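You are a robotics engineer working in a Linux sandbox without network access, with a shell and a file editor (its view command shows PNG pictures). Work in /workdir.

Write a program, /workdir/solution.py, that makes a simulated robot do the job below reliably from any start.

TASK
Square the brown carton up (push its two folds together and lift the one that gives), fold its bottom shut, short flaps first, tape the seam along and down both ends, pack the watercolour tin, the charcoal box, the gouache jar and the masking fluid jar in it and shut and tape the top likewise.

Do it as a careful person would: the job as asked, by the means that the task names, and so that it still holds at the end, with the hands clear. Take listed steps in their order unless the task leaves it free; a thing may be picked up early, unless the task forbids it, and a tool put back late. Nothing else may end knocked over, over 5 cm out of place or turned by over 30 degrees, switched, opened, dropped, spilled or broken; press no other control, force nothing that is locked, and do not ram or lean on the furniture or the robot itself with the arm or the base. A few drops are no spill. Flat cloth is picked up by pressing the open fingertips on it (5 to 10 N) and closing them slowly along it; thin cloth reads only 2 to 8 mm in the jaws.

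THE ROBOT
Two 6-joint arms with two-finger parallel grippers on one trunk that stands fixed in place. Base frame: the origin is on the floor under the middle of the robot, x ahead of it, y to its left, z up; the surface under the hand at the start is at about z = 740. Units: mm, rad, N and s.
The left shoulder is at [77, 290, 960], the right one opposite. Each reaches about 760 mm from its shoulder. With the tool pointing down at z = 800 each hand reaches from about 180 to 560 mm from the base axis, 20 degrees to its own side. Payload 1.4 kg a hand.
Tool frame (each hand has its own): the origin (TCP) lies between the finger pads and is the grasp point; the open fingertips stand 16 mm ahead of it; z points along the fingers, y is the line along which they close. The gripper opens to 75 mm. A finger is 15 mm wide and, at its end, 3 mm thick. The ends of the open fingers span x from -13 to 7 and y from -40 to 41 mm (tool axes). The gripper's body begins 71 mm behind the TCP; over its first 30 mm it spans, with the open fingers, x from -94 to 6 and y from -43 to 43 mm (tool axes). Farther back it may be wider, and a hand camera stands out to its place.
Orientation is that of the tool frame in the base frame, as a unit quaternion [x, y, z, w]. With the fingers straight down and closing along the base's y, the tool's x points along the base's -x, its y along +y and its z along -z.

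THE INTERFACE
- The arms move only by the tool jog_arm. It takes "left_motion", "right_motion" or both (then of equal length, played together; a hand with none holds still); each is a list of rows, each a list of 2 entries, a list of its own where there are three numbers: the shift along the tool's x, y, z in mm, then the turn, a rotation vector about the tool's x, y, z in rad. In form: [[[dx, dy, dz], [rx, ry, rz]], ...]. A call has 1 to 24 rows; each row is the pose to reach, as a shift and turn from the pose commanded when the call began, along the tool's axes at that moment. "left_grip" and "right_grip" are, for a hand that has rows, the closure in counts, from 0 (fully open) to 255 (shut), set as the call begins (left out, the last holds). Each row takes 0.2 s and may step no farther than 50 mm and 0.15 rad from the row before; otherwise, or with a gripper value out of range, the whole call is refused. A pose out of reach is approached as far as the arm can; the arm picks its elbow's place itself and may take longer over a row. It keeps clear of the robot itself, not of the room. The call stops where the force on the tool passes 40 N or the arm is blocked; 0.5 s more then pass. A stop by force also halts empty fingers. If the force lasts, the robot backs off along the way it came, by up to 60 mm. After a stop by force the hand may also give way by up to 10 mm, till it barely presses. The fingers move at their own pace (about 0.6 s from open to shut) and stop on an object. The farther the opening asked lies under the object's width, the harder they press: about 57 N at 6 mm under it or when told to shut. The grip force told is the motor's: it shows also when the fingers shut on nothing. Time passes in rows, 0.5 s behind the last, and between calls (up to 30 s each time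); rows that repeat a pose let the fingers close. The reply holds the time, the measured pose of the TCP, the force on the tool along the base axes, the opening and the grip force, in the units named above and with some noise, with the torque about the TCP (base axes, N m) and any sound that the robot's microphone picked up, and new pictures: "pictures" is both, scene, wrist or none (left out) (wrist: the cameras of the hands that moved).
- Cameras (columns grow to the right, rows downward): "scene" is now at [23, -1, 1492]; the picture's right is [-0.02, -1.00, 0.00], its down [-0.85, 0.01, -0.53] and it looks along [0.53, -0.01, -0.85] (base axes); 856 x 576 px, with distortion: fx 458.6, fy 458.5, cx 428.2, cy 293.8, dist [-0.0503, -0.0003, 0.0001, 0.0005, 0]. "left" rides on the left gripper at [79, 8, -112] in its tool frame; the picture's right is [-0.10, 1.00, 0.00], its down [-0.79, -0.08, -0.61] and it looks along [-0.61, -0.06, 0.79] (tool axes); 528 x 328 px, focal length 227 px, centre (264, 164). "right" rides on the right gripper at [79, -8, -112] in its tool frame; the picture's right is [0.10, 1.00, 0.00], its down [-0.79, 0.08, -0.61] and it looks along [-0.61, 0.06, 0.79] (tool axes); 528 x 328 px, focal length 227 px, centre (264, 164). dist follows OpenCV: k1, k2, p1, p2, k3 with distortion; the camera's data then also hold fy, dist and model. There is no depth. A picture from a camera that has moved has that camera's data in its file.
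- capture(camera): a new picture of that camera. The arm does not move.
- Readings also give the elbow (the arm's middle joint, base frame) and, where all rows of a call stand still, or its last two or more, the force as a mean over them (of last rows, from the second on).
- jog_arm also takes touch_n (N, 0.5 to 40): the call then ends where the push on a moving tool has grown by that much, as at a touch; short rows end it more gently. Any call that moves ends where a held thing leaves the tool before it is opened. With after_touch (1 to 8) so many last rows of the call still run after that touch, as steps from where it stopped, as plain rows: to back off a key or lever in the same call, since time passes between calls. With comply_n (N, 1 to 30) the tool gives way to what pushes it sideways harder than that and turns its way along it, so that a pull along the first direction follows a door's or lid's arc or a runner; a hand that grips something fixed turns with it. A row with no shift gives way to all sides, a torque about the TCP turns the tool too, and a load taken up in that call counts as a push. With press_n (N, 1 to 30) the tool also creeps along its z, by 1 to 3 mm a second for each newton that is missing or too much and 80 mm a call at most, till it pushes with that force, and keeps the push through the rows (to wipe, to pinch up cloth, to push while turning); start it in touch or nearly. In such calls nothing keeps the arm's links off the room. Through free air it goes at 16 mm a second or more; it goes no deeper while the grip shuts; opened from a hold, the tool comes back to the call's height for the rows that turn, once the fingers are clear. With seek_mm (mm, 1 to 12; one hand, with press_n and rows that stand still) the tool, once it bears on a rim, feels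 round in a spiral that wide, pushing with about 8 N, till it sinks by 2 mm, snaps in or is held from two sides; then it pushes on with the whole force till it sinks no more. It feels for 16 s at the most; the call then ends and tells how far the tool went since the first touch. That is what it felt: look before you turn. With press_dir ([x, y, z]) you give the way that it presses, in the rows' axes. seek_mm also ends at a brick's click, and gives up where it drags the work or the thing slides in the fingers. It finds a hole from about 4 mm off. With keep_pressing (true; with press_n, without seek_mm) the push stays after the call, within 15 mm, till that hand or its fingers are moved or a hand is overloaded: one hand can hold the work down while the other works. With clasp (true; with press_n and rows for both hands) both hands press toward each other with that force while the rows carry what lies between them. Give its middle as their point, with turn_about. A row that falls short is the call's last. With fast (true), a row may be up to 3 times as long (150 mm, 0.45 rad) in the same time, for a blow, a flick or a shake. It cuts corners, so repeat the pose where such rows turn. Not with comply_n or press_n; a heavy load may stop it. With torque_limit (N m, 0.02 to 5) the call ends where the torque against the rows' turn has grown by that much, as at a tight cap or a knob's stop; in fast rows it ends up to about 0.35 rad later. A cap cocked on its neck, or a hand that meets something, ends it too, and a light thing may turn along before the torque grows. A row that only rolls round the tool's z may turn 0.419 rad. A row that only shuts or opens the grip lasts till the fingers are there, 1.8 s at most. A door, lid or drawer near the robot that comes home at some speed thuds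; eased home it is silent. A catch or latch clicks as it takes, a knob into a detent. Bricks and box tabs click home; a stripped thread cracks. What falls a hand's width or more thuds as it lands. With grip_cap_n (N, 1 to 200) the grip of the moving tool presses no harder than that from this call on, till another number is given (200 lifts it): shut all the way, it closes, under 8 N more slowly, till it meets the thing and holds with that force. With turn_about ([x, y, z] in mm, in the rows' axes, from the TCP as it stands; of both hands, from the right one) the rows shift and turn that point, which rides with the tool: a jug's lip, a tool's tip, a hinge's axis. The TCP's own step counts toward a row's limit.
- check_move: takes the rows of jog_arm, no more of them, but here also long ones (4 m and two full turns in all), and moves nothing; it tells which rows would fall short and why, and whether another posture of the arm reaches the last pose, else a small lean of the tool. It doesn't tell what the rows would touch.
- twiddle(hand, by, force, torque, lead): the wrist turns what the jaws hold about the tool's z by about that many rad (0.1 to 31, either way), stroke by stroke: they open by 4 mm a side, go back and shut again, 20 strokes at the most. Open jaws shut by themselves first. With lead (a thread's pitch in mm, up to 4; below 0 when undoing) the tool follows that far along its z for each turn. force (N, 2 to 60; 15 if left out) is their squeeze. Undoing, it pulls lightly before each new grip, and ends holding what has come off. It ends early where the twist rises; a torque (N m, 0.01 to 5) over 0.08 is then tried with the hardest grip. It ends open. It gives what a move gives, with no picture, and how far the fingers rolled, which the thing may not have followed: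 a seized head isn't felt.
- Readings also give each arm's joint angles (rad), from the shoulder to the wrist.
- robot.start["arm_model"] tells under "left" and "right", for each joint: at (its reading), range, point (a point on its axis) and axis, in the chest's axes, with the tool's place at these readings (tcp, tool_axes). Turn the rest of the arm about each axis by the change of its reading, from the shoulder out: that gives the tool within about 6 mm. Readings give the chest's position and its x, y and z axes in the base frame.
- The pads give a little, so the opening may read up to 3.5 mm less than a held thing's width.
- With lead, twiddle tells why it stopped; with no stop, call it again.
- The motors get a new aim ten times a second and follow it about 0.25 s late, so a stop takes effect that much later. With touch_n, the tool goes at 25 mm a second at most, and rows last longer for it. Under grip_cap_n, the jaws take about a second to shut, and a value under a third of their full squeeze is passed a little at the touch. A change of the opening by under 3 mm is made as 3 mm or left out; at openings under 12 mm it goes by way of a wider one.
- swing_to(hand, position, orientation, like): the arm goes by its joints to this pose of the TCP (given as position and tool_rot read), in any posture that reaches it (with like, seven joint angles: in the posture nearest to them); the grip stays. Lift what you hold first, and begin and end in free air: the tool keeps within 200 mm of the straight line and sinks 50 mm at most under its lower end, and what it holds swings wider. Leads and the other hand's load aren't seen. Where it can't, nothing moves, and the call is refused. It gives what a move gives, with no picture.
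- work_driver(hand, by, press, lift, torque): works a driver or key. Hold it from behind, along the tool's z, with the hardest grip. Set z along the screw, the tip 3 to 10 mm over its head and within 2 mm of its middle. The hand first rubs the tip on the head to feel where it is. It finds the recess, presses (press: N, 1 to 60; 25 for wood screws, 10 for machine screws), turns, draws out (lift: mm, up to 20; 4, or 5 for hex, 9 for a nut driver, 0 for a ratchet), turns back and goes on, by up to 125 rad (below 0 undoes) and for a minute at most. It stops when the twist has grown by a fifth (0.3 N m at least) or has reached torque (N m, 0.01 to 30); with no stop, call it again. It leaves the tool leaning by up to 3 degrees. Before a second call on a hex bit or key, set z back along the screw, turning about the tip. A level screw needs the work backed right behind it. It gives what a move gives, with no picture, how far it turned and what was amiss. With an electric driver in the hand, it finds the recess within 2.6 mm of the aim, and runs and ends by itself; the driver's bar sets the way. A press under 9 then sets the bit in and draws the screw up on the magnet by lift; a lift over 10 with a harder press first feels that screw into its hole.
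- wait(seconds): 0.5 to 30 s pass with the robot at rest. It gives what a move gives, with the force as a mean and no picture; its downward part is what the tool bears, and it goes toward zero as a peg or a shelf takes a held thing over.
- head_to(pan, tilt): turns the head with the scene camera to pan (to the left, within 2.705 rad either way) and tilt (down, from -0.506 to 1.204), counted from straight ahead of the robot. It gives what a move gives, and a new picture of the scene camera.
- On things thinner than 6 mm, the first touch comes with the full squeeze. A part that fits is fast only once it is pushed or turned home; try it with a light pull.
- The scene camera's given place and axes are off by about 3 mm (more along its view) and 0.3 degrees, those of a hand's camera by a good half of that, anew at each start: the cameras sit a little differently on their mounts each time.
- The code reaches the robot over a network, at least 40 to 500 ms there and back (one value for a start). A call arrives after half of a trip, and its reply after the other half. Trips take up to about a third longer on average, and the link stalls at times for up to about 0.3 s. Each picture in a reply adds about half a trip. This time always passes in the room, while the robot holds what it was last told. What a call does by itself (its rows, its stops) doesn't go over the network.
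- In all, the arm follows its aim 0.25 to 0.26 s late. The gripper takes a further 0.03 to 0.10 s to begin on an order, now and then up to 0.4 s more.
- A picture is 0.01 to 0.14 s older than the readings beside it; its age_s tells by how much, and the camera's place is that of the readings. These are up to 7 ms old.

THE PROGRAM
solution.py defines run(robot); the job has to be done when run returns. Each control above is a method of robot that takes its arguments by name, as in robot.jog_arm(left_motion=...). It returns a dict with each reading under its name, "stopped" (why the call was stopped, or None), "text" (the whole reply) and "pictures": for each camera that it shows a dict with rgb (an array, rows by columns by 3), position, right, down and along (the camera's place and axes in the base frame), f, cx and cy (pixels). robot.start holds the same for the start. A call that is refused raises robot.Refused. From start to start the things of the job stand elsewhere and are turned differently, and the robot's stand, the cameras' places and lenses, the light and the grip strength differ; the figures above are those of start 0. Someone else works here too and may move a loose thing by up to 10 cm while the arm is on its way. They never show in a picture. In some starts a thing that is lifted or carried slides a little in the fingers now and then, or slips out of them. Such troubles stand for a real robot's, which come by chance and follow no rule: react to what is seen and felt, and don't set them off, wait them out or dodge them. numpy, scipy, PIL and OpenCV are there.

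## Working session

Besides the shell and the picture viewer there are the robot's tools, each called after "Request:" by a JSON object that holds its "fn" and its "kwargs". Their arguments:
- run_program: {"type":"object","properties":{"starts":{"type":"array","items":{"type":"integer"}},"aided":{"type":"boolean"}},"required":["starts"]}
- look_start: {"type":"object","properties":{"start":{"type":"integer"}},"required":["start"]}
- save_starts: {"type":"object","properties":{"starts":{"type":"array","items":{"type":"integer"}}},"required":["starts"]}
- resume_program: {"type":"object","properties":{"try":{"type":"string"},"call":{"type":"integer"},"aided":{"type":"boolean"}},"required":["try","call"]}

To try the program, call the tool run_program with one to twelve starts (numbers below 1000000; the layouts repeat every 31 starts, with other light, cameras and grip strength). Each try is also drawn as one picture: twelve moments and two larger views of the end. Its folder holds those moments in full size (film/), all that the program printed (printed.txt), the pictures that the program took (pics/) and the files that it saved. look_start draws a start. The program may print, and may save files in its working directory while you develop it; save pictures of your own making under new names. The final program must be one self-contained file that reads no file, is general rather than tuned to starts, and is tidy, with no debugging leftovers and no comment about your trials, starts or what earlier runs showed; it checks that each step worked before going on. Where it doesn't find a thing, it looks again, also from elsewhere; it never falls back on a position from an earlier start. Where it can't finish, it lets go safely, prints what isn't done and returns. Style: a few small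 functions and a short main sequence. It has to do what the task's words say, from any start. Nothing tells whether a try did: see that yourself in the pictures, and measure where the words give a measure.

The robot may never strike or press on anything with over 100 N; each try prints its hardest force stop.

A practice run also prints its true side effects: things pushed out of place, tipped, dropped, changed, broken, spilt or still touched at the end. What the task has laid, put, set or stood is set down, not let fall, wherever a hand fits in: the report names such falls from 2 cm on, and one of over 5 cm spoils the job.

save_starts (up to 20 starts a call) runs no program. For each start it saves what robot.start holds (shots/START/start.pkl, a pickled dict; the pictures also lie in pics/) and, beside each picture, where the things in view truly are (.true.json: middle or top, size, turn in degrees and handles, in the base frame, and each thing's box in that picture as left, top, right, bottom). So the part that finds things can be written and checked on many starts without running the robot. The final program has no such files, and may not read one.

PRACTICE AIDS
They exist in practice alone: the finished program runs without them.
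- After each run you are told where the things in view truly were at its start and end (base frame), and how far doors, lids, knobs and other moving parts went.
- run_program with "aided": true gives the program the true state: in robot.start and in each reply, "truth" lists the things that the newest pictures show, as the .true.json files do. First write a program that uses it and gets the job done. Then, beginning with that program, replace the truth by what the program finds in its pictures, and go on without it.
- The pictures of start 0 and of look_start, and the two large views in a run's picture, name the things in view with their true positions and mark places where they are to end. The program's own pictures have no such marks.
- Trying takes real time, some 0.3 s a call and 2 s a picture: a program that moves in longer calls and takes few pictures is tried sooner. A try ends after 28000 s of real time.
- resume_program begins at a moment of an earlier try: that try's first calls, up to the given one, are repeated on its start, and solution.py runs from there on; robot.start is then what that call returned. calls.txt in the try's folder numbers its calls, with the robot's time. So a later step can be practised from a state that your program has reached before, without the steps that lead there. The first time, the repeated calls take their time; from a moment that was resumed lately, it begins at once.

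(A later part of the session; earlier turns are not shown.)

```bash
cd /workdir/src; cat head.txt a_math.py b_arm.py c_rig.py
```

```text
"""Erect a flat carton, tape its bottom, pack four things in it and tape its top, with two arms.

The things are found by fitting their silhouettes to the pictures. Every step looks first, checks what it has done,
and is tried again after a trouble. Lengths are in mm, forces in N, and angles in degrees unless said otherwise.
"""
import contextlib
import itertools

import cv2
import numpy as np
from scipy.spatial.transform import Rotation

TABLE = 740.0
X, Y, UP = np.eye(3)


class Trouble(Exception):
    """A step did not go as it should."""


# ---------------------------------------------------------------- poses (4 x 4, mm)

def unit(v):
    return np.asarray(v, float) / np.linalg.norm(v)


def shift(x=0.0, y=0.0, z=0.0):
    T = np.eye(4)
    T[:3, 3] = x, y, z
    return T


def spin(axis, angle):
    """Turn about a coordinate axis, in rad; an array of angles gives an array of poses."""
    c, s = np.cos(angle), np.sin(angle)
    i, j = (axis + 1) % 3, (axis + 2) % 3
    T = np.zeros(np.shape(angle) + (4, 4))
    T[..., axis, axis] = T[..., 3, 3] = 1
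    T[..., i, i] = T[..., j, j] = c
    T[..., j, i], T[..., i, j] = s, -s
    return T


def Rx(degrees):
    return spin(0, np.radians(degrees))


def Ry(degrees):
    return spin(1, np.radians(degrees))


def Rz(degrees):
    return spin(2, np.radians(degrees))


def sin(degrees):
    return np.sin(np.radians(degrees))


def cos(degrees):
    return np.cos(np.radians(degrees))


def turn(vector):
    T = np.eye(4)
    T[:3, :3] = Rotation.from_rotvec(vector).as_matrix()
    return T


def turn_of(T):
    return Rotation.from_matrix(T[:3, :3]).as_rotvec()


def pointing(z, x=None, y=None):
    """Orientation with the given z axis, and its x (or y) axis as near as can be to the given one."""
    z = unit(z)
    x = np.cross(y, z) if x is None else np.asarray(x, float)
    x = unit(x - z * (x @ z))
    T = np.eye(4)
    T[:3, :3] = np.column_stack([x, np.cross(z, x), z])
    return T


def heading(azimuth, pitch):
    """Direction with this azimuth, pitched down."""
    return np.array([cos(pitch) * cos(azimuth), cos(pitch) * sin(azimuth), -sin(pitch)])


def lean(ahead, left, x=-X):
    """Orientation that points down, and by these angles ahead and to the left."""
    return pointing([sin(ahead) / cos(ahead), sin(left) / cos(left), -1], x=x)


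def fingertip(frame, point, orientation, contact=(0, 0, 16)):
    """The tool's pose that puts a point of the fingers at a point of a frame."""
    return frame @ shift(*point) @ orientation @ shift(*np.negative(contact))


def at(T, points):
    return np.asarray(points, float) @ T[:3, :3].T + T[:3, 3]


def inv(T):
    return np.linalg.inv(T)


def up(T, height):
    return shift(z=height) @ T


def blend(A, B, s):
    T = A @ turn(s * turn_of(inv(A) @ B))
    T[:3, 3] = A[:3, 3] + s * (B[:3, 3] - A[:3, 3])
    return T


def apart(A, B):
    """Distance (mm) and angle (rad) between two poses."""
    return np.linalg.norm(A[:3, 3] - B[:3, 3]), np.linalg.norm(turn_of(inv(A) @ B))


def near(A, B, distance, angle):
    return max(np.divide(apart(A, B), (distance, angle))) < 1


def spot(x, y, yaw=0.0):
    """A frame on the table."""
    return shift(x, y, TABLE) @ Rz(yaw)


def yaw_of(T):
    return np.degrees(np.arctan2(T[1, 0], T[0, 0]))


def wrap(angle, period=360):
    return (angle + period / 2) % period - period / 2


class Box:
    """A block given by a frame and its extent along that frame's axes."""

    def __init__(self, frame, xs, ys, zs):
        self.frame, self.span = frame, np.sort([xs, ys, zs]).astype(float)

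    def corners(self):
        return at(self.frame, list(itertools.product(*self.span)))

    def distance(self, points):
        local = (points - self.frame[:3, 3]) @ self.frame[:3, :3]
        out = np.maximum(self.span[:, 0] - local, local - self.span[:, 1])
        return np.linalg.norm(np.maximum(out, 0), axis=-1) + np.minimum(out.max(-1), 0)


# ---------------------------------------------------------------- the arms

LIMITS = np.array([[-2.583, 3.019], [-1.535, 2.059], [0.3, 3.054], [-1.535, 1.535], [0.035, 3.106], [-2.059, 2.059]])
STRAIGHT = np.arctan2(60, 245)
STIFFNESS = np.array([80, 80, 80, 10, 10, 10.0])
FRICTION = np.array([5, 20, 14, 11, 9, 10]) * 1e-3
TIP = np.array([0, 0, 14.0])
ASIDE = np.array([-1.05, 0.15, 1.55, 1.2, 1.571, 0.0])


def links(side, q):
    """Frames of the six joints and of the tool. side is +1 for the left arm, -1 for the right."""
    q = np.moveaxis(np.asarray(q, float), -1, 0)
    steps = [shift(60, 300 * side, 960) @ spin(2, -side * q[0]), shift(20) @ spin(1, q[1]),
             shift(z=264) @ spin(1, q[2] - np.pi / 2), shift(245, 0, 60) @ spin(1, q[3]),
             shift(74) @ spin(2, side * (q[4] - np.pi / 2)), spin(0, -side * q[5]), Ry(90) @ shift(44, 0, 166.3)]
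    return list(itertools.accumulate(steps, np.matmul))


def joints(side, T):
    """Joint angles for a tool pose. Where the arm is too short, its elbow bends backward by 0.01 rad for each mm."""
    wrist = at(T, [-44, 0, -166.3]) - [60, 300 * side, 960]
    yaw = np.arctan2(wrist[1], wrist[0])
    M = spin(2, -yaw) @ T @ Ry(-90)
    swing, pitch = np.arcsin(np.clip(M[1, 0], -1, 1)), np.arctan2(-M[2, 0], M[0, 0])
    N = spin(2, -swing) @ spin(1, -pitch) @ M
    r, h = np.hypot(*wrist[:2]) - 20 - 74 * np.cos(pitch), wrist[2] + 74 * np.sin(pitch)
    fore = np.hypot(245, 60)
    c = (r * r + h * h - 264 ** 2 - fore ** 2) / (2 * 264 * fore)
    bend = np.arccos(max(c, -1)) if c < 1 else (264 + fore - np.hypot(r, h)) / 100
    q1 = np.arctan2(r, h) - np.arctan2(fore * np.sin(bend), 264 + fore * np.cos(bend))
    q2 = bend + STRAIGHT
    return np.array([-side * yaw, q1, q2, pitch - q1 - q2 + np.pi / 2, np.pi / 2 + side * swing,
                     -side * np.arctan2(N[2, 1], N[1, 1])])


def torques(side, q, force, point):
    """Joint torques (N m) that go with a force at a point given in the tool's frame."""
    frames = links(side, q)
    axes = [-side * UP, Y, Y, Y, side * UP, -side * X]
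    where = at(frames[-1], point)
    return np.array([F[:3, :3] @ a @ np.cross(where - F[:3, 3], force) for F, a in zip(frames, axes)]) / 1000


class Arm:
    """One arm: maps true poses to commands, allowing for its calibration, friction and softness."""

    def __init__(self, name):
        self.name, self.side = name, 1 if name == "left" else -1
        self.offset, self.base = np.zeros(6), np.eye(4)
        self.camera, self.table_colours = None, []
        self.held, self.grasp, self.barred = None, np.eye(4), []

    def read(self, reply):
        self.q = np.delete(reply[self.name + "_joint angles"], 2)
        self.width, self.squeeze = reply[self.name + "_width"], reply[self.name + "_grip_force"]

    def anchor(self):
        """Take the measured pose as the commanded one, as the robot does after a stop."""
        self.command = links(self.side, self.q)[-1]

    def rest(self):
        """Give up the goal and the push, and go on from where the hand is."""
        self.want, self.goal, self.point = self.q, self.pose, TIP
        self.sense, self.bias, self.push = np.zeros(6), np.zeros(6), np.zeros(3)

    def frames(self, q):
        return [self.base @ F for F in links(self.side, q + self.offset)]

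    @property
    def pose(self):
        return self.frames(self.q)[-1]

    def solve(self, T):
        return joints(self.side, inv(self.base) @ T) - self.offset

    def slack(self, T):
        """How far a pose keeps from the joints' limits (rad) and from full stretch (dm); negative if out of reach."""
        q = self.solve(T)
        bend, above = q[2] + self.offset[2] - STRAIGHT, q - LIMITS[:, 0]
        above[2] = 0.02 + (5.16 * (1 - np.cos(bend / 2)) if bend > 0 else bend)
        return min(above.min(), (LIMITS[:, 1] - q).min())

    def eased(self, T):
        """The pose, turned about the fingertips as little as it takes to bring it within reach."""
        axes = [unit(axis) for axis in itertools.product((-1, 0, 1), repeat=3) if any(axis)]
        for _ in range(8):
            if self.slack(T) > 0.03:
                break
            T = max((T @ shift(*TIP) @ turn(0.05 * axis) @ shift(*-TIP) for axis in axes), key=self.slack)
        return T

    def aim(self, T):
        """The pose to command next so that the tool gets to T, pushing as told."""
        if self.slack(T) < -0.06:
            raise Trouble(f"the {self.name} hand can't reach {T[:3, 3].round()}")
        q = self.solve(T)
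        self.sense = np.clip(self.sense + (q - self.want) / 0.003, -1, 1)
        self.bias = self.bias * np.exp(-np.abs(q - self.want) / 0.15)
        self.want, self.goal = q, T
        torque = torques(self.side, q, self.push, self.point)
        if self.held:
            torque += torques(self.side, q, self.held.weight * UP, at(inv(self.grasp), self.held.middle))
        q = q + self.bias + FRICTION * self.sense + torque / STIFFNESS
        q = np.clip(q, LIMITS[:, 0] + 0.004, LIMITS[:, 1] - 0.004)
        return links(self.side, q)[-1]

    def correct(self):
        error = self.want - self.q
        large = np.abs(error) > np.array([2, 2, 2, 4, 4, 6]) * 1e-3
        self.sense = np.where(large, np.sign(error), self.sense)
        self.bias = self.bias + error * large

    def balls(self, q):
        """Centres and radii of balls that cover the arm, the hand and its load."""
        w, s = self.width / 2, self.side
        finger = [(-3, w + 3, 8, 10), (-9, w + 6, -12, 16), (-18, w + 9, -36, 24), (-18, w + 6, -64, 26),
                  (-64, w + 6, -68, 28), (-72, 22, -80, 24)]
        hand = finger + [(x, -y, z, r) for x, y, z, r in finger]
        hand += [(*at(inv(self.grasp), ball[:3]), ball[3]) for ball in (self.held.bulk if self.held else [])]
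        hand += [(-44, 0, -115, 35), (-44, 0, -165, 35), (10, 0, -108, 16), (45, 0, -114, 16), (90, 8 * s, -120, 23)]
        parts = {1: [(0, 0, z, 45) for z in (0, 70, 140, 200, 264)],
                 2: [(x, 0, 60, 42) for x in (30, 90, 145, 195, 245)],
                 3: [(74, 0, 66, 42), (20, 0, 50, 36)], 6: hand}
        frames = self.frames(q)
        centres = [np.array(b)[:, :3] @ np.swapaxes(frames[i][..., :3, :3], -1, -2) + frames[i][..., None, :3, 3]
                   for i, b in parts.items()]
        return np.concatenate(centres, -2), np.concatenate([np.array(b)[:, 3] for b in parts.values()])

    def clearance(self, q, boxes, other=None, other_q=None):
        """Least distance from the boxes and from the other arm, for each of the postures."""
        centres, radii = self.balls(q)
        gaps = [(box.distance(centres[..., 3:, :]) - radii[3:]).min(-1) for box in boxes]
        if other:
            theirs, sizes = other.balls(other.q if other_q is None else other_q)
            between = np.linalg.norm(centres[..., :, None, :] - theirs[..., None, :, :], axis=-1)
            gaps.append((between - radii[:, None] - sizes).min((-1, -2)))
        return np.min(gaps, 0)


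def line(postures, step=0.05):
    """Closely spaced postures along straight lines through the given ones."""
    legs = [np.linspace(a, b, 2 + int(np.abs((b - a) * [1.5, 1.5, 1.5, 1, 1, 0.6]).max() / step))[1:]
            for a, b in zip(postures, postures[1:])]
    return np.vstack([postures[0], *legs])


def plan(arm, goal, boxes, other, margin=22):
    """A way in joint space that keeps clear of the boxes and the other arm."""
    start = arm.want
    ends = arm.clearance(np.array([start, goal]), boxes, other)

    def free(way):
        q = line(way)
        need = np.minimum(margin, np.minimum(ends[0] - 2 + 25 * np.linalg.norm(q - start, axis=1),
                                             ends[1] - 2 + 25 * np.linalg.norm(q - goal, axis=1)))
        return all((arm.clearance(q[k], boxes, other) >= need[k]).all() for k in (np.s_[2::5], np.s_[:]))

    def retreats(q):
        T = arm.frames(q)[-1]
        poses = [up(T @ shift(z=-back), rise) for back, rise in ((0, 30), (0, 60), (60, 0), (40, 80), (0, 140))]
        return [[]] + [[arm.solve(P)] for P in poses if arm.slack(P) > 0]

    def cost(way):
        highest = max(arm.frames(q)[-1][2, 3] for q in way) if arm.held else 0
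        return np.linalg.norm(np.diff(way, axis=0), axis=1).sum() + highest / 60

    random = np.random.default_rng(0)
    middles = [[]] + [[np.clip(start + (goal - start) * random.random() + random.normal(0, spread, 6),
                               LIMITS[:, 0] + 0.1, LIMITS[:, 1] - 0.1)] for spread in np.linspace(0.1, 0.7, 60)]
    ways = [[start, *a, *m, *b, goal] for a in retreats(start) if free([start, *a, *a[:1], start])
            for b in retreats(goal) if free([goal, *b, *b[:1], goal]) for m in middles]
    for way in sorted(ways, key=cost):
        if free(way):
            return line(way)
    raise Trouble(f"no free way for the {arm.name} hand")


# ---------------------------------------------------------------- moving

def spaced(ways, step, angle):
    """Fill in poses so that no hand's step is longer than given, and shorter where the arm is nearly stretched;
    all ways end up equally long."""
    def steps(arm, A, B):
        return max(*np.divide(apart(A, B), (step, angle)), abs(arm.solve(A)[2] - arm.solve(B)[2]) * 150 / step)

    count = max(map(len, ways.values()))
    ways = {arm: way + way[-1:] * (count - len(way)) for arm, way in ways.items()}
    rows = {arm: [] for arm in ways}
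    for i in range(count - 1):
        parts = max(1, int(np.ceil(max(steps(arm, *way[i:i + 2]) for arm, way in ways.items()) - 1e-6)))
        for arm, way in ways.items():
            rows[arm] += [blend(way[i], way[i + 1], (j + 1) / parts) for j in range(parts)]
    return rows


class Rig:
    """The robot with its two arms, and what is known of the room."""

    def __init__(self, robot):
        self.robot, self.heard = robot, []
        self.left, self.right = self.arms = Arm("left"), Arm("right")
        self.fixed = [Box(np.eye(4), (-100, 1500), (-1500, 1500), (0, TABLE)),
                      Box(np.eye(4), (-200, 160), (-215, 215), (0, 885)),
                      Box(np.eye(4), (-100, -10), (-70, 70), (0, 1600)),
                      *(Box(np.eye(4), (0, 115), (235 * side, 365 * side), (0, 1000)) for side in (1, -1))]
        self.things, self.head, self.table_colours = the_things(), np.eye(4), []
        self.front = self.left_edge = self.back = self.work = None
        self.known, self.homes = set(), {}
        for arm in self.arms:
            arm.read(robot.start)
            arm.anchor()
            arm.rest()
            arm.camera = inv(arm.pose) @ camera_of(robot.start["pictures"][arm.name])

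    @property
    def carton(self):
        return self.things["carton"]

    @property
    def gun(self):
        return self.things["tape gun"]

    def both(self, value):
        """A value for each arm, given as a function of its side."""
        return {arm: value(arm.side) for arm in self.arms}

    def other(self, arm):
        return self.right if arm is self.left else self.left

    def boxes(self, but=()):
        return self.fixed + [box for name in sorted(self.known - set(but)) for box in self.things[name].boxes()]

    def call(self, control, **arguments):
        try:
            reply = getattr(self.robot, control)(**arguments)
        except self.robot.Refused as refusal:
            raise Trouble(f"a call was refused: {refusal}") from None
        self.heard += [sound.strip() for sound in (reply.get("heard") or "").split(",") if sound]
        if "left_width" in reply:
            for arm in self.arms:
                arm.read(reply)
        return reply

    def look(self, arm=None):
        """A view from a hand's camera, or from the head's."""
        name = arm.name if arm else "scene"
        picture = self.call("capture", camera=name)["pictures"][name]
        camera = arm.pose @ arm.camera if arm else camera_of(picture) @ self.head
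        table = patch(range(380, 600, 10), range(-650, 130, 10), TABLE)
        bare = np.min([box.distance(table) for box in self.boxes()[1:]], 0) > 25
        return View(picture, camera, self.arms, table[bare], (arm or self).table_colours)

    def send(self, commands, grips=None, cap=200):
        options = {}
        rows = spaced({arm: [arm.command] + way for arm, way in commands.items()}, 49, 0.148)
        for arm, width in (grips or {}).items():
            options.update({arm.name + "_grip": round(255 * (1 - width / 75)), "grip_cap_n": cap})
        for first in range(0, max(map(len, rows.values())), 24):
            for arm, way in rows.items():
                steps = [inv(arm.command) @ T for T in way[first:first + 24]]
                options[arm.name + "_motion"] = [[T[:3, 3].tolist(), turn_of(T).tolist()] for T in steps]
                arm.command = way[first:first + 24][-1]
            reply = self.call("jog_arm", **options)
            why = reply["stopped"] or next((key for key in reply if "out of reach" in key or "short" in key), None)
            if why:
                for arm in rows:
                    arm.anchor()
                if "blocked" in why and all(near(arm.pose, arm.goal, 16, 0.1) for arm in rows):
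                    return
                for arm in rows:
                    arm.barred += [arm.goal] * ("left the tool" not in why)
                raise Trouble(f"a move ended early: {why}")

    def move(self, ways, push=None, step=25, angle=0.09, hold=1, settle=0, **options):
        """Straight lines through the poses (one, or a list) of each arm, while its push goes over to the given one."""
        ways = spaced({arm: [arm.goal] + (way if isinstance(way, list) else [way]) for arm, way in ways.items()},
                      step, angle)
        changes = {arm: (push or {}).get(arm, arm.push) - arm.push for arm in ways}
        count = max(max(len(ways[arm]), int(np.linalg.norm(changes[arm]) / 4)) for arm in ways)
        commands = {arm: [] for arm in ways}
        for arm, way in ways.items():
            for T in way + way[-1:] * (count - len(way)):
                arm.push = arm.push + changes[arm] / count
                commands[arm].append(arm.aim(T))
        self.send({arm: way + way[-1:] * hold for arm, way in commands.items()}, **options)
        for _ in range(settle):
            for arm in ways:
                arm.correct()
            self.send({arm: [arm.aim(arm.goal)] * 2 for arm in ways})

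    def relax(self, ways, **options):
        """Move on, and stop pushing."""
        self.move(ways, dict.fromkeys(ways, np.zeros(3)), **options)

    def grip(self, widths, cap=200):
        """Open or shut the fingers; they press no harder than the cap (N)."""
        self.move({arm: arm.goal for arm in widths}, hold=3 if cap == 200 else 6, grips=widths, cap=cap)

    def travel(self, goals, grips=None, **options):
        """Go through free air to a pose or a posture for each arm, round whatever is in the way."""
        postures = {}
        for arm, goal in goals.items():
            if goal.ndim == 2 and arm.slack(goal) < -0.06:
                raise Trouble(f"the {arm.name} hand can't reach {goal[:3, 3].round()}")
            postures[arm] = arm.solve(goal) if goal.ndim == 2 else goal
            arm.push, arm.width = np.zeros(3), max(arm.width, (grips or {}).get(arm, 0))
        if len(goals) == 2:
            ways = {arm: plan(arm, q, self.boxes(), None) for arm, q in postures.items()}
            count = max(map(len, ways.values()))
            ways = {arm: way[np.linspace(0, len(way) - 1, count).round().astype(int)] for arm, way in ways.items()}
            gaps = self.left.clearance(ways[self.left], [], self.right, ways[self.right])
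            if gaps.min() >= min(22, gaps[0] - 2, gaps[-1] - 2):
                return self.follow(ways, grips=grips, **options)
        for arm in sorted(goals, key=lambda a: -a.clearance(postures[a], [], self.other(a))):
            grip = {arm: grips[arm]} if arm in (grips or {}) else None
            self.follow({arm: plan(arm, postures[arm], self.boxes(), self.other(arm))}, grips=grip, **options)

    def stand_aside(self):
        if any(np.abs(arm.want - ASIDE).max() > 0.05 for arm in self.arms):
            self.travel({arm: ASIDE for arm in self.arms})

    def confirm(self, arm):
        """Tell the robot outright which pose is commanded, since rows only count from there."""
        self.call("swing_to", hand=arm.name, position=arm.command[:3, 3].tolist(),
                  orientation=Rotation.from_matrix(arm.command[:3, :3]).as_quat().tolist(),
                  like=np.insert(arm.q, 2, 0).tolist())

    def follow(self, ways, **options):
        """Go through closely spaced postures; with a thing in the hand, at half the pace."""
        poses = {arm: arm.frames(way)[-1] for arm, way in ways.items()}
        pace = np.array([46, 0.14]) / (1 + any(arm.held for arm in ways))
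        count, kept = max(map(len, ways.values())), [0]
        for i in range(1, count - 1):
            if not all(near(way[kept[-1]], way[i + 1], *0.95 * pace) for way in poses.values()):
                kept.append(i)
        self.move({arm: list(way[kept[1:] + [-1]]) for arm, way in poses.items()}, None, *pace, **options)
```

```bash
cd /workdir/src; cat g_items.py k_tape.py
```

```text
# ---------------------------------------------------------------- picking and placing

PITCHES = -15, 0, 12, 24, 34, 42, 48, 52, 56, 60
HANDOVER = Box(spot(400, 0), (-99, 100), (-90, 70), (0, 99))


def hand_corners(arm, T, width):
    """The corners of the fingertips, and those of the rest of the hand."""
    tips = Box(T, (-13, 7), (-width / 2 - 3, width / 2 + 3), (15, 16))
    rest = [Box(T, (-62, 7), (-width / 2 - 25, width / 2 + 25), (-71, -58)), Box(T, (-94, 6), (-43, 43), (-88, -71)),
            Box(T, (77, 103), (8 * arm.side - 13, 8 * arm.side + 13), (-133, -107))]
    return tips.corners(), np.vstack([box.corners() for box in rest])


def lowest(arm, T, width):
    """How far the fingertips, and how far the rest of the hand, reach below the TCP."""
    return [T[2, 3] - corners[:, 2].min() for corners in hand_corners(arm, T, width)]


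def grasps(arm, thing):
    """Ways to take a thing, the plainest first: their cost, and the tool's pose in the thing's frame as it shuts
    and once it has shut."""
    found = []
    for (place, cost, twist, tilt), pitch in itertools.product(thing.ways_to_hold(), PITCHES):
        hand = Ry(-pitch) @ pointing(-UP, x=-X)
        turned = place @ Rz(twist) @ hand @ Rx(tilt)
        tips, rest = lowest(arm, turned, 75)
        height = max(tips + 4, rest + 5, thing.height - 14)
        held = up(place @ hand, height)
        body = hand_corners(arm, held, thing.width)[1]
        gap = min(Box(np.eye(4), *part).distance(body).min() for part in thing.blocks)
        if gap > 4 and height - lowest(arm, turned, -thing.width)[0] < thing.height - 12:
            found.append((cost + abs(pitch) / 40 + abs(twist) / 12 + abs(tilt) / 10, up(turned, height), held))
    return sorted(found, key=lambda way: way[0])


def hover(T, height=60):
    return up(T @ shift(z=-0.4 * height), 0.7 * height)


def room(rig, arm, T, name, width=75):
    """How far the open hand keeps from all but the named thing, at a pose and above it; negative if out of reach."""
    poses = T, hover(T)
    if min(map(arm.slack, poses)) < 0.07 or any(near(P, B, 40, 0.3) for B in arm.barred for P in poses):
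        return -99
    width, arm.width = arm.width, width
    gap = arm.clearance(np.array([arm.solve(P) for P in poses]), rig.boxes(but=[name])[1:]).min()
    arm.width = width
    return gap


def free_places(rig, name, keep_off=()):
    """Places for an item that are clear of all else and of the given boxes, with their cost: the near and roomy ones
    first, and those along the table's left edge where room has to be kept."""
    item = rig.things[name]
    places = np.mgrid[rig.front + 30:660:16, rig.left_edge - 30:-150:-12, -180:180:22.5].reshape(3, -1).T
    places = places[np.abs(places[:, 2]) < (135 if item.period else 91)]
    rims = np.array([at(spot(x, y, item.state[2] + yaw), item.rim) for x, y, yaw in places])
    gaps = [box.distance(rims).min(1) - 3 * (box in keep_off) for box in [*rig.boxes(but=[name])[1:], *keep_off]]
    margin = np.minimum(rims[..., 0] - rig.front, rig.left_edge - rims[..., 1]).min(1)
    cost = np.hypot(*(places[:, :2] - item.state[:2]).T) / 200 + np.abs(places[:, 2]) / 150
    cost += np.maximum(places[:, 0] - 520, 0) / 100 - np.interp(np.min(gaps, 0), (11, 22, 45), (0, 1.2, 2))
    cost += bool(keep_off) * (rig.left_edge - rims[..., 1].min(1)) / 80
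    return [(cost[i], spot(*places[i, :2], item.state[2] + places[i, 2]))
            for i in np.argsort(cost) if margin[i] > 7 and min(gap[i] for gap in gaps) > 11]


def best_move(rig, name, places):
    """The hand, the grasp and the one of the places that make the plainest and roomiest move; None if there is none."""
    item, best = rig.things[name], (np.inf, None)
    for arm in rig.arms:
        ways = [(cost - min(gap, 12) / 8, shut, held) for cost, shut, held in grasps(arm, item)
                if (gap := room(rig, arm, item.frame @ shut, name)) > -1]
        for cost, shut, held in sorted(ways, key=lambda way: way[0])[:60]:
            for price, place in places[:600]:
                if cost + price - 1.5 > best[0] - 0.1:
                    break
                gap = room(rig, arm, place @ held, name)
                if gap > -1 and cost + price - min(gap, 12) / 8 < best[0]:
                    best = cost + price - min(gap, 12) / 8, (arm, shut, held, place)
    return best[1]


def holds(arm):
    return abs(arm.width - arm.held.width + 1) < 6


def check_hold(arm):
    if not holds(arm):
        raise Trouble(f"the {arm.held.name} isn't in the fingers")


def pick(rig, arm, name, shut, held):
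    """From above a thing: take a last look, go down, shut the fingers on it and lift it."""
    thing = rig.things[name]
    before = thing.frame
    rig.move({arm: hover(before @ shut, 32)}, settle=1)
    sight(rig, name, [rig.look(arm), rig.look()])
    spy(rig, "last look", (name, 0, *apart(before, thing.frame)))
    if not near(before, thing.frame, 14, 0.2):
        raise Trouble(f"the {name} has been moved")
    T = thing.frame @ shut
    rig.homes.setdefault(name, thing.frame)
    rig.move({arm: [hover(T, 28), T]}, step=10)
    if not near(arm.pose, T, 18, 0.12):
        arm.barred.append(T)
        raise Trouble(f"the fingers don't get round the {name}")
    rig.grip({arm: 0}, thing.cap)
    arm.held, arm.grasp = thing, held
    rig.known.discard(name)
    check_hold(arm)
    rig.move({arm: hover(T, 35)}, step=15)


def put(rig, arm, place):
    """Carry the held thing to a place on the table, set it down, and look how it lies."""
    thing, T = arm.held, place @ arm.grasp
    rig.travel({arm: hover(T, 35)}, settle=1)
    check_hold(arm)
    rig.move({arm: T}, step=10)
    if arm.pose[2, 3] > T[2, 3] + 16:
        arm.barred.append(T)
        raise Trouble(f"the {thing.name} doesn't come down on the table")
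    arm.held = None
    thing.expect(place)
    rig.known.add(thing.name)
    rig.move({arm: up(T, -1.5)})
    rig.grip({arm: 75})
    rig.move({arm: hover(T)}, hold=2)
    share = sight(rig, thing.name, [rig.look(arm), rig.look()])
    spy(rig, "put look", (thing.name, share, *apart(place, thing.frame)))
    if not share and not sight(rig, thing.name, [rig.look()], enough=0.75):
        rig.stand_aside()
        if not sight(rig, thing.name, [rig.look()], enough=0.75):
            rig.known.discard(thing.name)
            raise Trouble(f"the {thing.name} doesn't lie as it was put")


def handy_places(rig, name):
    """Free places at which the left hand takes an item with ease."""
    def cost(place):
        way = place[:2, 3] - (60, 300)
        askew = wrap(yaw_of(place) - np.degrees(np.arctan2(*way[::-1])), 180) if rig.things[name].period else 0
        return abs(askew) / 30 + abs(np.hypot(*way) - 440) / 60

    return sorted(((price + cost(place), place) for price, place in free_places(rig, name)), key=lambda entry: entry[0])


def move_thing(rig, name, places, *remedies):
    """Put a thing in one of the places that places() lists; while no hand can, try the remedies in turn."""
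    def choose():
        move = best_move(rig, name, places())
        for remedy in remedies:
            if not move:
                remedy(rig, name)
                move = best_move(rig, name, places())
        if not move:
            raise Trouble(f"no hand can move the {name}")
        return {move[0]: hover(thing.frame @ move[1]), rig.other(move[0]): ASIDE}, *move

    thing = rig.things[name]
    _, arm, shut, held, place = approach(rig, name, choose, 75)
    pick(rig, arm, name, shut, held)
    put(rig, arm, place)


def items_in(rig, zone, margin):
    """The items that lie in a zone, from left to right."""
    items = [rig.things[name] for name in ITEMS if name in rig.known]
    return [item.name for item in sorted(items, key=lambda item: -item.state[1])
            if min(box.distance(at(item.frame, item.rim)).min() for box in zone) < margin]


def bring_near(rig, name):
    """Carry an item to where it is easy to take; if need be, clear the way to it and turn it first."""
    def stuck():
        return not best_move(rig, name, handy_places(rig, name))

    x, y, _ = rig.things[name].state
    lane = Box(spot(x, y, np.degrees(np.arctan2(y - 300, x - 60))), (-200, 30), (-85, 85), (0, 99))
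    for other in items_in(rig, [lane], 0):
        if other != name and stuck() and best_move(rig, other, free_places(rig, other, [lane, HANDOVER])):
            move_thing(rig, other, lambda: free_places(rig, other, [lane, HANDOVER]))
    for _ in range(2):
        if stuck():
            shove(rig, name, (-44, 44), 11)
            rig.stand_aside()
            find(rig, name)
    move_thing(rig, name, lambda: handy_places(rig, name))


def make_room(rig, name, zone):
    """Move whichever other item takes up the place that this one needs outside a zone."""
    item = rig.things[name]
    for other in sorted(rig.known & set(ITEMS) - {name}):
        rig.known.discard(other)
        move = best_move(rig, name, free_places(rig, name, zone))
        rig.known.add(other)
        for margin in (50, 20) if move else ():
            needed = zone + [Box(F, *block(item.length + 10, item.width + margin, 99)) for F in (item.frame, move[3])]
            if best_move(rig, other, free_places(rig, other, needed)):
                return move_thing(rig, other, lambda: free_places(rig, other, needed))


def put_aside(rig, name, zone):
    move_thing(rig, name, lambda: free_places(rig, name, zone), bring_near, lambda *_: make_room(rig, name, zone))


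def clear(rig, zone, margin):
    for _ in range(8):
        names = items_in(rig, zone, margin)
        if not names:
            return
        attempt(rig, put_aside, names[0], zone)
    raise Trouble("the items can't be cleared out of the way")


def touching(rig, arm, name, point, frames, rolls=(0,), width=75):
    """The tool's pose, in a thing's frame, for the fingertips to stay at a point of it all along its way;
    None if there is none."""
    halfway = frames[len(frames) // 2]
    x, y, _ = at(halfway, point)
    outward = np.degrees(np.arctan2(y - 300 * arm.side, x - 60)) - yaw_of(halfway)
    for pitch, swerve, roll in itertools.product((15, 25, 35, 43, 50, 56, 62), (0, -20, 20, -40, 40), rolls):
        T = shift(*point) @ Rz(outward + swerve) @ Ry(-pitch) @ lean(0, 0) @ Rz(roll) @ shift(3 if roll else -7, 0, -16)
        if T[2, 3] > lowest(arm, T, width)[1] + 4 and all(room(rig, arm, F @ T, name, width) > 0 for F in frames):
            return T
    return None


def drag(rig, name, poses, frames, force):
    """From above: set the fingertips down with this force, and slide a thing with them through the frames."""
    start = rig.things[name].frame
    rig.move({arm: up(start @ T, 3) for arm, T in poses.items()}, step=15, settle=1)
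    rig.move({arm: start @ T for arm, T in poses.items()}, dict.fromkeys(poses, -force * UP), hold=2)
    rig.move({arm: [F @ T for F in frames] for arm, T in poses.items()}, step=14, angle=0.06, settle=1)
    rig.relax({arm: hover(frames[-1] @ T) for arm, T in poses.items()})


def shove(rig, name, places, height):
    """Push on the side of a flat item, at one of the places along it: at an end to turn it, high up to lay it flat."""
    item = rig.things[name]
    hand = rig.left if item.state[1] > -60 else rig.right

    def choose():
        shoulder = at(inv(item.frame), (60, 300 * hand.side, 0))
        side = np.sign(shoulder[1])
        for along, length in itertools.product(sorted(places, key=lambda along: along * shoulder[0]), (72, 56)):
            frames = [item.frame @ shift(-along * way / 130, -side * way) for way in np.linspace(0, length, 7)]
            T = touching(rig, hand, name, (along, side * (item.width / 2 + 14), height), frames, (90, -90), 0)
            if T is not None:
                return {hand: hover(item.frame @ T), rig.other(hand): ASIDE}, {hand: T}, frames[:-1]
        raise Trouble(f"no hand gets at the {name}")

    if name not in FLAT_ITEMS:
        raise Trouble(f"no hand reaches the {name}")
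    drag(rig, name, *approach(rig, name, choose, 0)[1:], 0)


def shows_in_carton(rig, name, level):
    """Look into the open carton with the right hand. If the item shows in it, it counts as packed, at this level."""
    item, carton = rig.things[name], rig.carton
    rig.travel({rig.right: carton.frame @ shift(0, -35, 205) @ Rz(90) @ pointing(-UP, x=-X), rig.left: ASIDE}, hold=2)
    item.level = level
    rig.known.add(name)
    share = sight(rig, name, [rig.look(rig.right)], reach=110, enough=0.45)
    rig.known.discard(name)
    spy(rig, "packed", (share, at(inv(carton.frame), item.frame[:3, 3])))
    if not share or Box(carton.frame, *block(120, 180, 100)).distance(item.frame[:3, 3]) > 0:
        item.level = 0
    return item.level > 0


def seek(rig, name, odd):
    """Look for a thing from the head and from a hand. Tells whether it lies in the odd stance, not the proper one."""
    def found(reach):
        for stance in 0, odd:
            item.lie(stance)
            rig.known.discard(name)
            share = sight(rig, name, views, reach=reach, enough=0.35 if stance else 0.62)
            spy(rig, "stance", (name, stance, share, item.state))
            if share:
                return stance
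        item.lie(0)
        return None

    rig.stand_aside()
    item, views = rig.things[name], [rig.look()]
    found(300)
    hand = rig.left if item.state[1] > -120 else rig.right
    for posture in outlooks(rig, hand, np.r_[item.state[:2], TABLE], 2):
        rig.travel({hand: posture}, hold=3)
        views.append(rig.look(hand))
    stance = found(150)
    if stance is None:
        raise Trouble(f"the {name} is lost")
    return stance == odd


def pull_over(rig):
    """Tip the gun that stands on its edge onto its plate, by the top of its roll."""
    frames = [rig.gun.frame @ shift(y=-way) for way in np.linspace(0, 110, 7)]
    T = touching(rig, rig.right, "tape gun", (0, 62, 96), frames, width=0)
    if T is None:
        raise Trouble("no hand gets at the tape gun")
    rig.travel({rig.right: hover(frames[0] @ T)}, {rig.right: 0})
    drag(rig, "tape gun", {rig.right: T}, frames, 0)


def recover(rig, name):
    """Find a thing that has slipped from the fingers, and lay it flat if it stands on its edge."""
    thing = rig.things[name]
    if name == "tape gun":
        if seek(rig, name, -1):
            rig.known.discard(name)
            pull_over(rig)
            if seek(rig, name, -1):
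                rig.known.discard(name)
                raise Trouble("the tape gun stays on its edge")
    elif rig.carton.state[8] == 3 and apart(thing.frame, rig.carton.frame)[0] < 220 and shows_in_carton(rig, name, 8):
        return
    elif seek(rig, name, -1) and name in FLAT_ITEMS:
        shove(rig, name, (0, -25, 25), thing.height - 7)
        seek(rig, name, 1)


def refresh(rig):
    """Look whether anything on the table has moved, and for whatever has slipped from the fingers."""
    view = rig.look()
    loose = [name for name in ("tape gun", *ITEMS) if not rig.things[name].level]
    for name in loose:
        if name in rig.known:
            sight(rig, name, [view])
    for name in loose:
        if name not in rig.known:
            recover(rig, name)


# ---------------------------------------------------------------- taping

GUN_GRASP = shift(-48, -17.5, 25) @ Ry(-15) @ pointing(-UP, x=X)


def gun_room(rig, place, *more):
    """How far the gun would keep from the other things if it lay at a place."""
    balls, boxes = np.array(rig.gun.bulk), [*rig.boxes(but=["tape gun"])[1:], *more]
    return min((box.distance(at(place, balls[:, :3])) - balls[:, 3]).min() for box in boxes)


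def readiness(rig, place):
    """How far the gun at a place keeps out of the way of the work, and the room that the hand has to take it."""
    lane = Box(rig.work @ Rz(55), (-160, 0), (-235, -100), (0, 200))
    return gun_room(rig, place, lane), room(rig, rig.right, place @ GUN_GRASP, "tape gun")


def gun_parks(rig):
    """Places where the gun lies ready for taping, with their cost."""
    places = []
    for x, y, yaw in itertools.product(range(390, 511, 20), range(-510, -360, 20), range(30, 71, 10)):
        gap, space = readiness(rig, spot(x, y, yaw))
        if gap > 0 and space > 5 and x > rig.front + 55:
            cost = abs(x - 430) / 80 + abs(yaw - 60) / 30 - min(gap, 35) / 20 - min(space, 15) / 20
            places.append((cost, spot(x, y, yaw)))
    return sorted(places, key=lambda place: place[0])


def park_gun(rig):
    move_thing(rig, "tape gun", lambda: gun_parks(rig))


def ready_gun(rig):
    if min(readiness(rig, rig.gun.frame) + np.array([12, 0])) < 0:
        park_gun(rig)


def take_gun(rig):
    """Take the gun for taping; if it doesn't lie right for that, turn it first."""
    def choose():
        ready_gun(rig)
        return [{rig.right: hover(rig.gun.frame @ GUN_GRASP)}]

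    approach(rig, "tape gun", choose, 75)
    pick(rig, rig.right, "tape gun", GUN_GRASP, GUN_GRASP)
    spy(rig, "gun", 0)


def leaning(frame, pitch):
    """The hand's pose that carries the gun low over a place, nose down, but so little that it would fall flat."""
    return frame @ shift(z=25 + 155 * sin(pitch)) @ Ry(pitch) @ GUN_GRASP


def beside_carton(rig):
    return leaning(rig.carton.frame @ shift(-35, -215) @ Rz(180), 42)


def gun_way(rig):
    """Poses that turn the gun toward the carton."""
    hand, lying = rig.right, rig.gun.frame
    swing = wrap(rig.carton.state[2] + 70 - yaw_of(lying)) + 110
    poses = [leaning(lying @ Rz(swing * share), 42 * share) for share in (1 / 3, 2 / 3)]
    return [T for T in poses if hand.slack(T) > 0.03 and hand.clearance(hand.solve(T), rig.boxes()) > 8]


def hold_shut(rig):
    """Press both long flaps down with the left hand's open fingers, at the end of the seam that is taped last."""
    def astride(height):
        return {rig.left: fingertip(rig.carton.top, (0, 70, height), pointing(heading(-90, 45), x=-UP), (7, 0, 16))}

    approach(rig, "carton", lambda: [astride(95)], 75)
    rig.move(astride(70), settle=1)
    for height, force, width in ((45, 1, 75), (30, 5, 70), (15, 8, 60), (0, 12, 50)):
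        rig.move(astride(height), {rig.left: -force * UP}, step=8, grips={rig.left: width})
    rig.carton.state[6:8] = 90
    if not sight(rig, "carton", [rig.look()], (8, 8, 4, 2), reach=0) or rig.left.pose[2, 3] > rig.left.goal[2, 3] + 12:
        raise Trouble("the flaps aren't held shut")


def hold_aside(rig):
    """Shift the left hand from the seam to the far flap, out of the gun's way."""
    def on_flap(*point):
        return fingertip(rig.carton.top, point, pointing(heading(-150, 45), x=Y))

    rig.relax({rig.left: up(rig.left.goal, 25)})
    rig.move({rig.left: [on_flap(60, 70, 40), on_flap(52, 20, 15)]}, settle=1, grips={rig.left: 0})
    rig.move({rig.left: on_flap(52, 20, 0)}, step=6, hold=0)
    rig.move({rig.left: rig.left.goal}, {rig.left: -12 * UP})


def lay_tape(rig):
    """Roll the gun up one end wall, along the seam and down the other wall, and part the tape."""
    hand, top = rig.right, rig.carton.top
    hand.point = at(inv(hand.grasp), Gun.ROLLER)

    def pose(y, z, tilt):
        return top @ shift(0, y, z) @ Rx(tilt) @ pointing(-X, x=-UP) @ shift(*-Gun.ROLLER) @ hand.grasp

    def roll(y, z, tilt, along=0, down=0, **options):
        rig.move({hand: pose(y, z, tilt)}, {hand: top[:3, :3] @ (0, along, -down)}, step=6, angle=0.05, **options)
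        check_hold(hand)
        spy(rig, "roll", (y, z, tilt, *at(inv(top) @ hand.pose, hand.point)))
        return at(inv(top) @ hand.pose, hand.point)

    def hop(*points):
        rig.relax({hand: [pose(*point) for point in points]}, step=12, settle=1)

    rig.move({hand: pose(-142, -40, 10)}, step=23, angle=0.07, hold=0)
    rig.heard.clear()
    for force in 5.5, 7.5:
        hop((-132, -48, 10))
        roll(-114, -48, 10, 1)
        start = roll(-114, -48, 10, force, hold=3)[1] + 19
        for z in range(-16, 5, 4):
            if roll(-114, z, 10, force - 1)[2] > -12:
                break
        if "rip" in rig.heard:
            break
        hop((-132, -8, 10))
    else:
        raise Trouble("no tape comes off the roll")
    hop((-124, -5, 10), (-120, 26, 5), (start, 24, 5))
    roll(start, 12, 5, 0, 1)
    roll(start, 12, 5, 0, 5)
    roll(-15, 12, -10, 0.5, 5)
    hold_aside(rig)
    roll(50, 12, -30, 0.5, 5)
    roll(start + 175, 12, -50, 0.5, 4.5)
    level = roll(start + 191, 12, -56, 0.5, 3.5)[2] - 12
    hop((start + 195, level + 26, -56), (start + 226, level + 22, -56))
    hop((start + 224, level - 11, -56))
    roll(start + 209, level - 11, -56, -1)
    roll(start + 209, level - 11, -56, -5.5, hold=2)
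    roll(start + 209, level - 48, -56, -5.5)
    roll(start + 209, level - 9, -56, -3)
    roll(start + 228, level - 9, -56)
    rig.move({hand: [pose(140, 50, -25), pose(-140, 80, 0), beside_carton(rig)]})
    spy(rig, "parted", 0)


def tape_shows(view, frame):
    """How much warmer the middle of a stretch of the tape's way looks than the card on either side."""
    middle, sides = (view.project(at(frame, patch(xs, (-3, 0, 3), 0)))
                     for xs in (range(-12, 13, 6), (-52, -40, 40, 52)))
    if unit(view.camera[:3, 3] - frame[:3, 3]) @ frame[:3, 2] < 0.2 or not view.visible(middle).all():
        return 0
    beside = view.sample(view.colours["warm"], sides)[view.visible(sides)]
    return np.median(view.sample(view.colours["warm"], middle)) - np.median(beside) if len(beside) > 3 else 0


def is_taped(rig):
    """Look whether the tape runs all along the seam and down both end walls."""
    if rig.carton.state[6:8].min() < 70 or not flaps_at(rig, LONG, 90, 50):
        return False
    views = [rig.look()]
    approach(rig, "carton", lambda: [above(rig, *standing_clasp(rig, rig.carton.frame))], 12)
    views += [rig.look(arm) for arm in rig.arms]
    stretches = [shift(y=y) for y in range(-90, 91, 20)]
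    stretches += [shift(0, 103 * side, z) @ Rx(-90 * side) for side in (1, -1) for z in (-14, -31)]
    shows = [max(tape_shows(view, rig.carton.top @ stretch) for view in views) for stretch in stretches]
    spy(rig, "tape", shows)
    return min(shows) > 0.15


def tape_once(rig):
    flaps_at(rig, LONG, 50, 90)
    swivel(rig, 53)
    take_gun(rig)
    hold_shut(rig)
    for T in *gun_way(rig), beside_carton(rig):
        rig.travel({rig.right: T}, hold=0)
    lay_tape(rig)
    rig.relax({rig.left: up(rig.left.goal, 60)})
    for T in gun_way(rig)[::-1]:
        rig.travel({rig.right: T}, hold=0)
    put(rig, rig.right, rig.gun.frame)
    rig.right.point = TIP


def tape_seam(rig):
    if is_taped(rig):
        return ready_gun(rig)
    tape_once(rig)
    if not is_taped(rig):
        raise Trouble("the tape has a gap")


def return_gun(rig):
    home = rig.homes["tape gun"]
    places = sorted(((np.hypot(x, y) / 20 + abs(yaw) / 15, shift(x, y) @ home @ Rz(yaw))
                     for x, y, yaw in itertools.product((0, -10, 10), repeat=3)), key=lambda place: place[0])
    for _ in range(3):
        rig.stand_aside()
        if near(find(rig, "tape gun").frame, home, 28, 0.3):
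            return
        if not best_move(rig, "tape gun", places):
            park_gun(rig)
        move_thing(rig, "tape gun", lambda: places)
    raise Trouble("the tape gun isn't back in its place")
```

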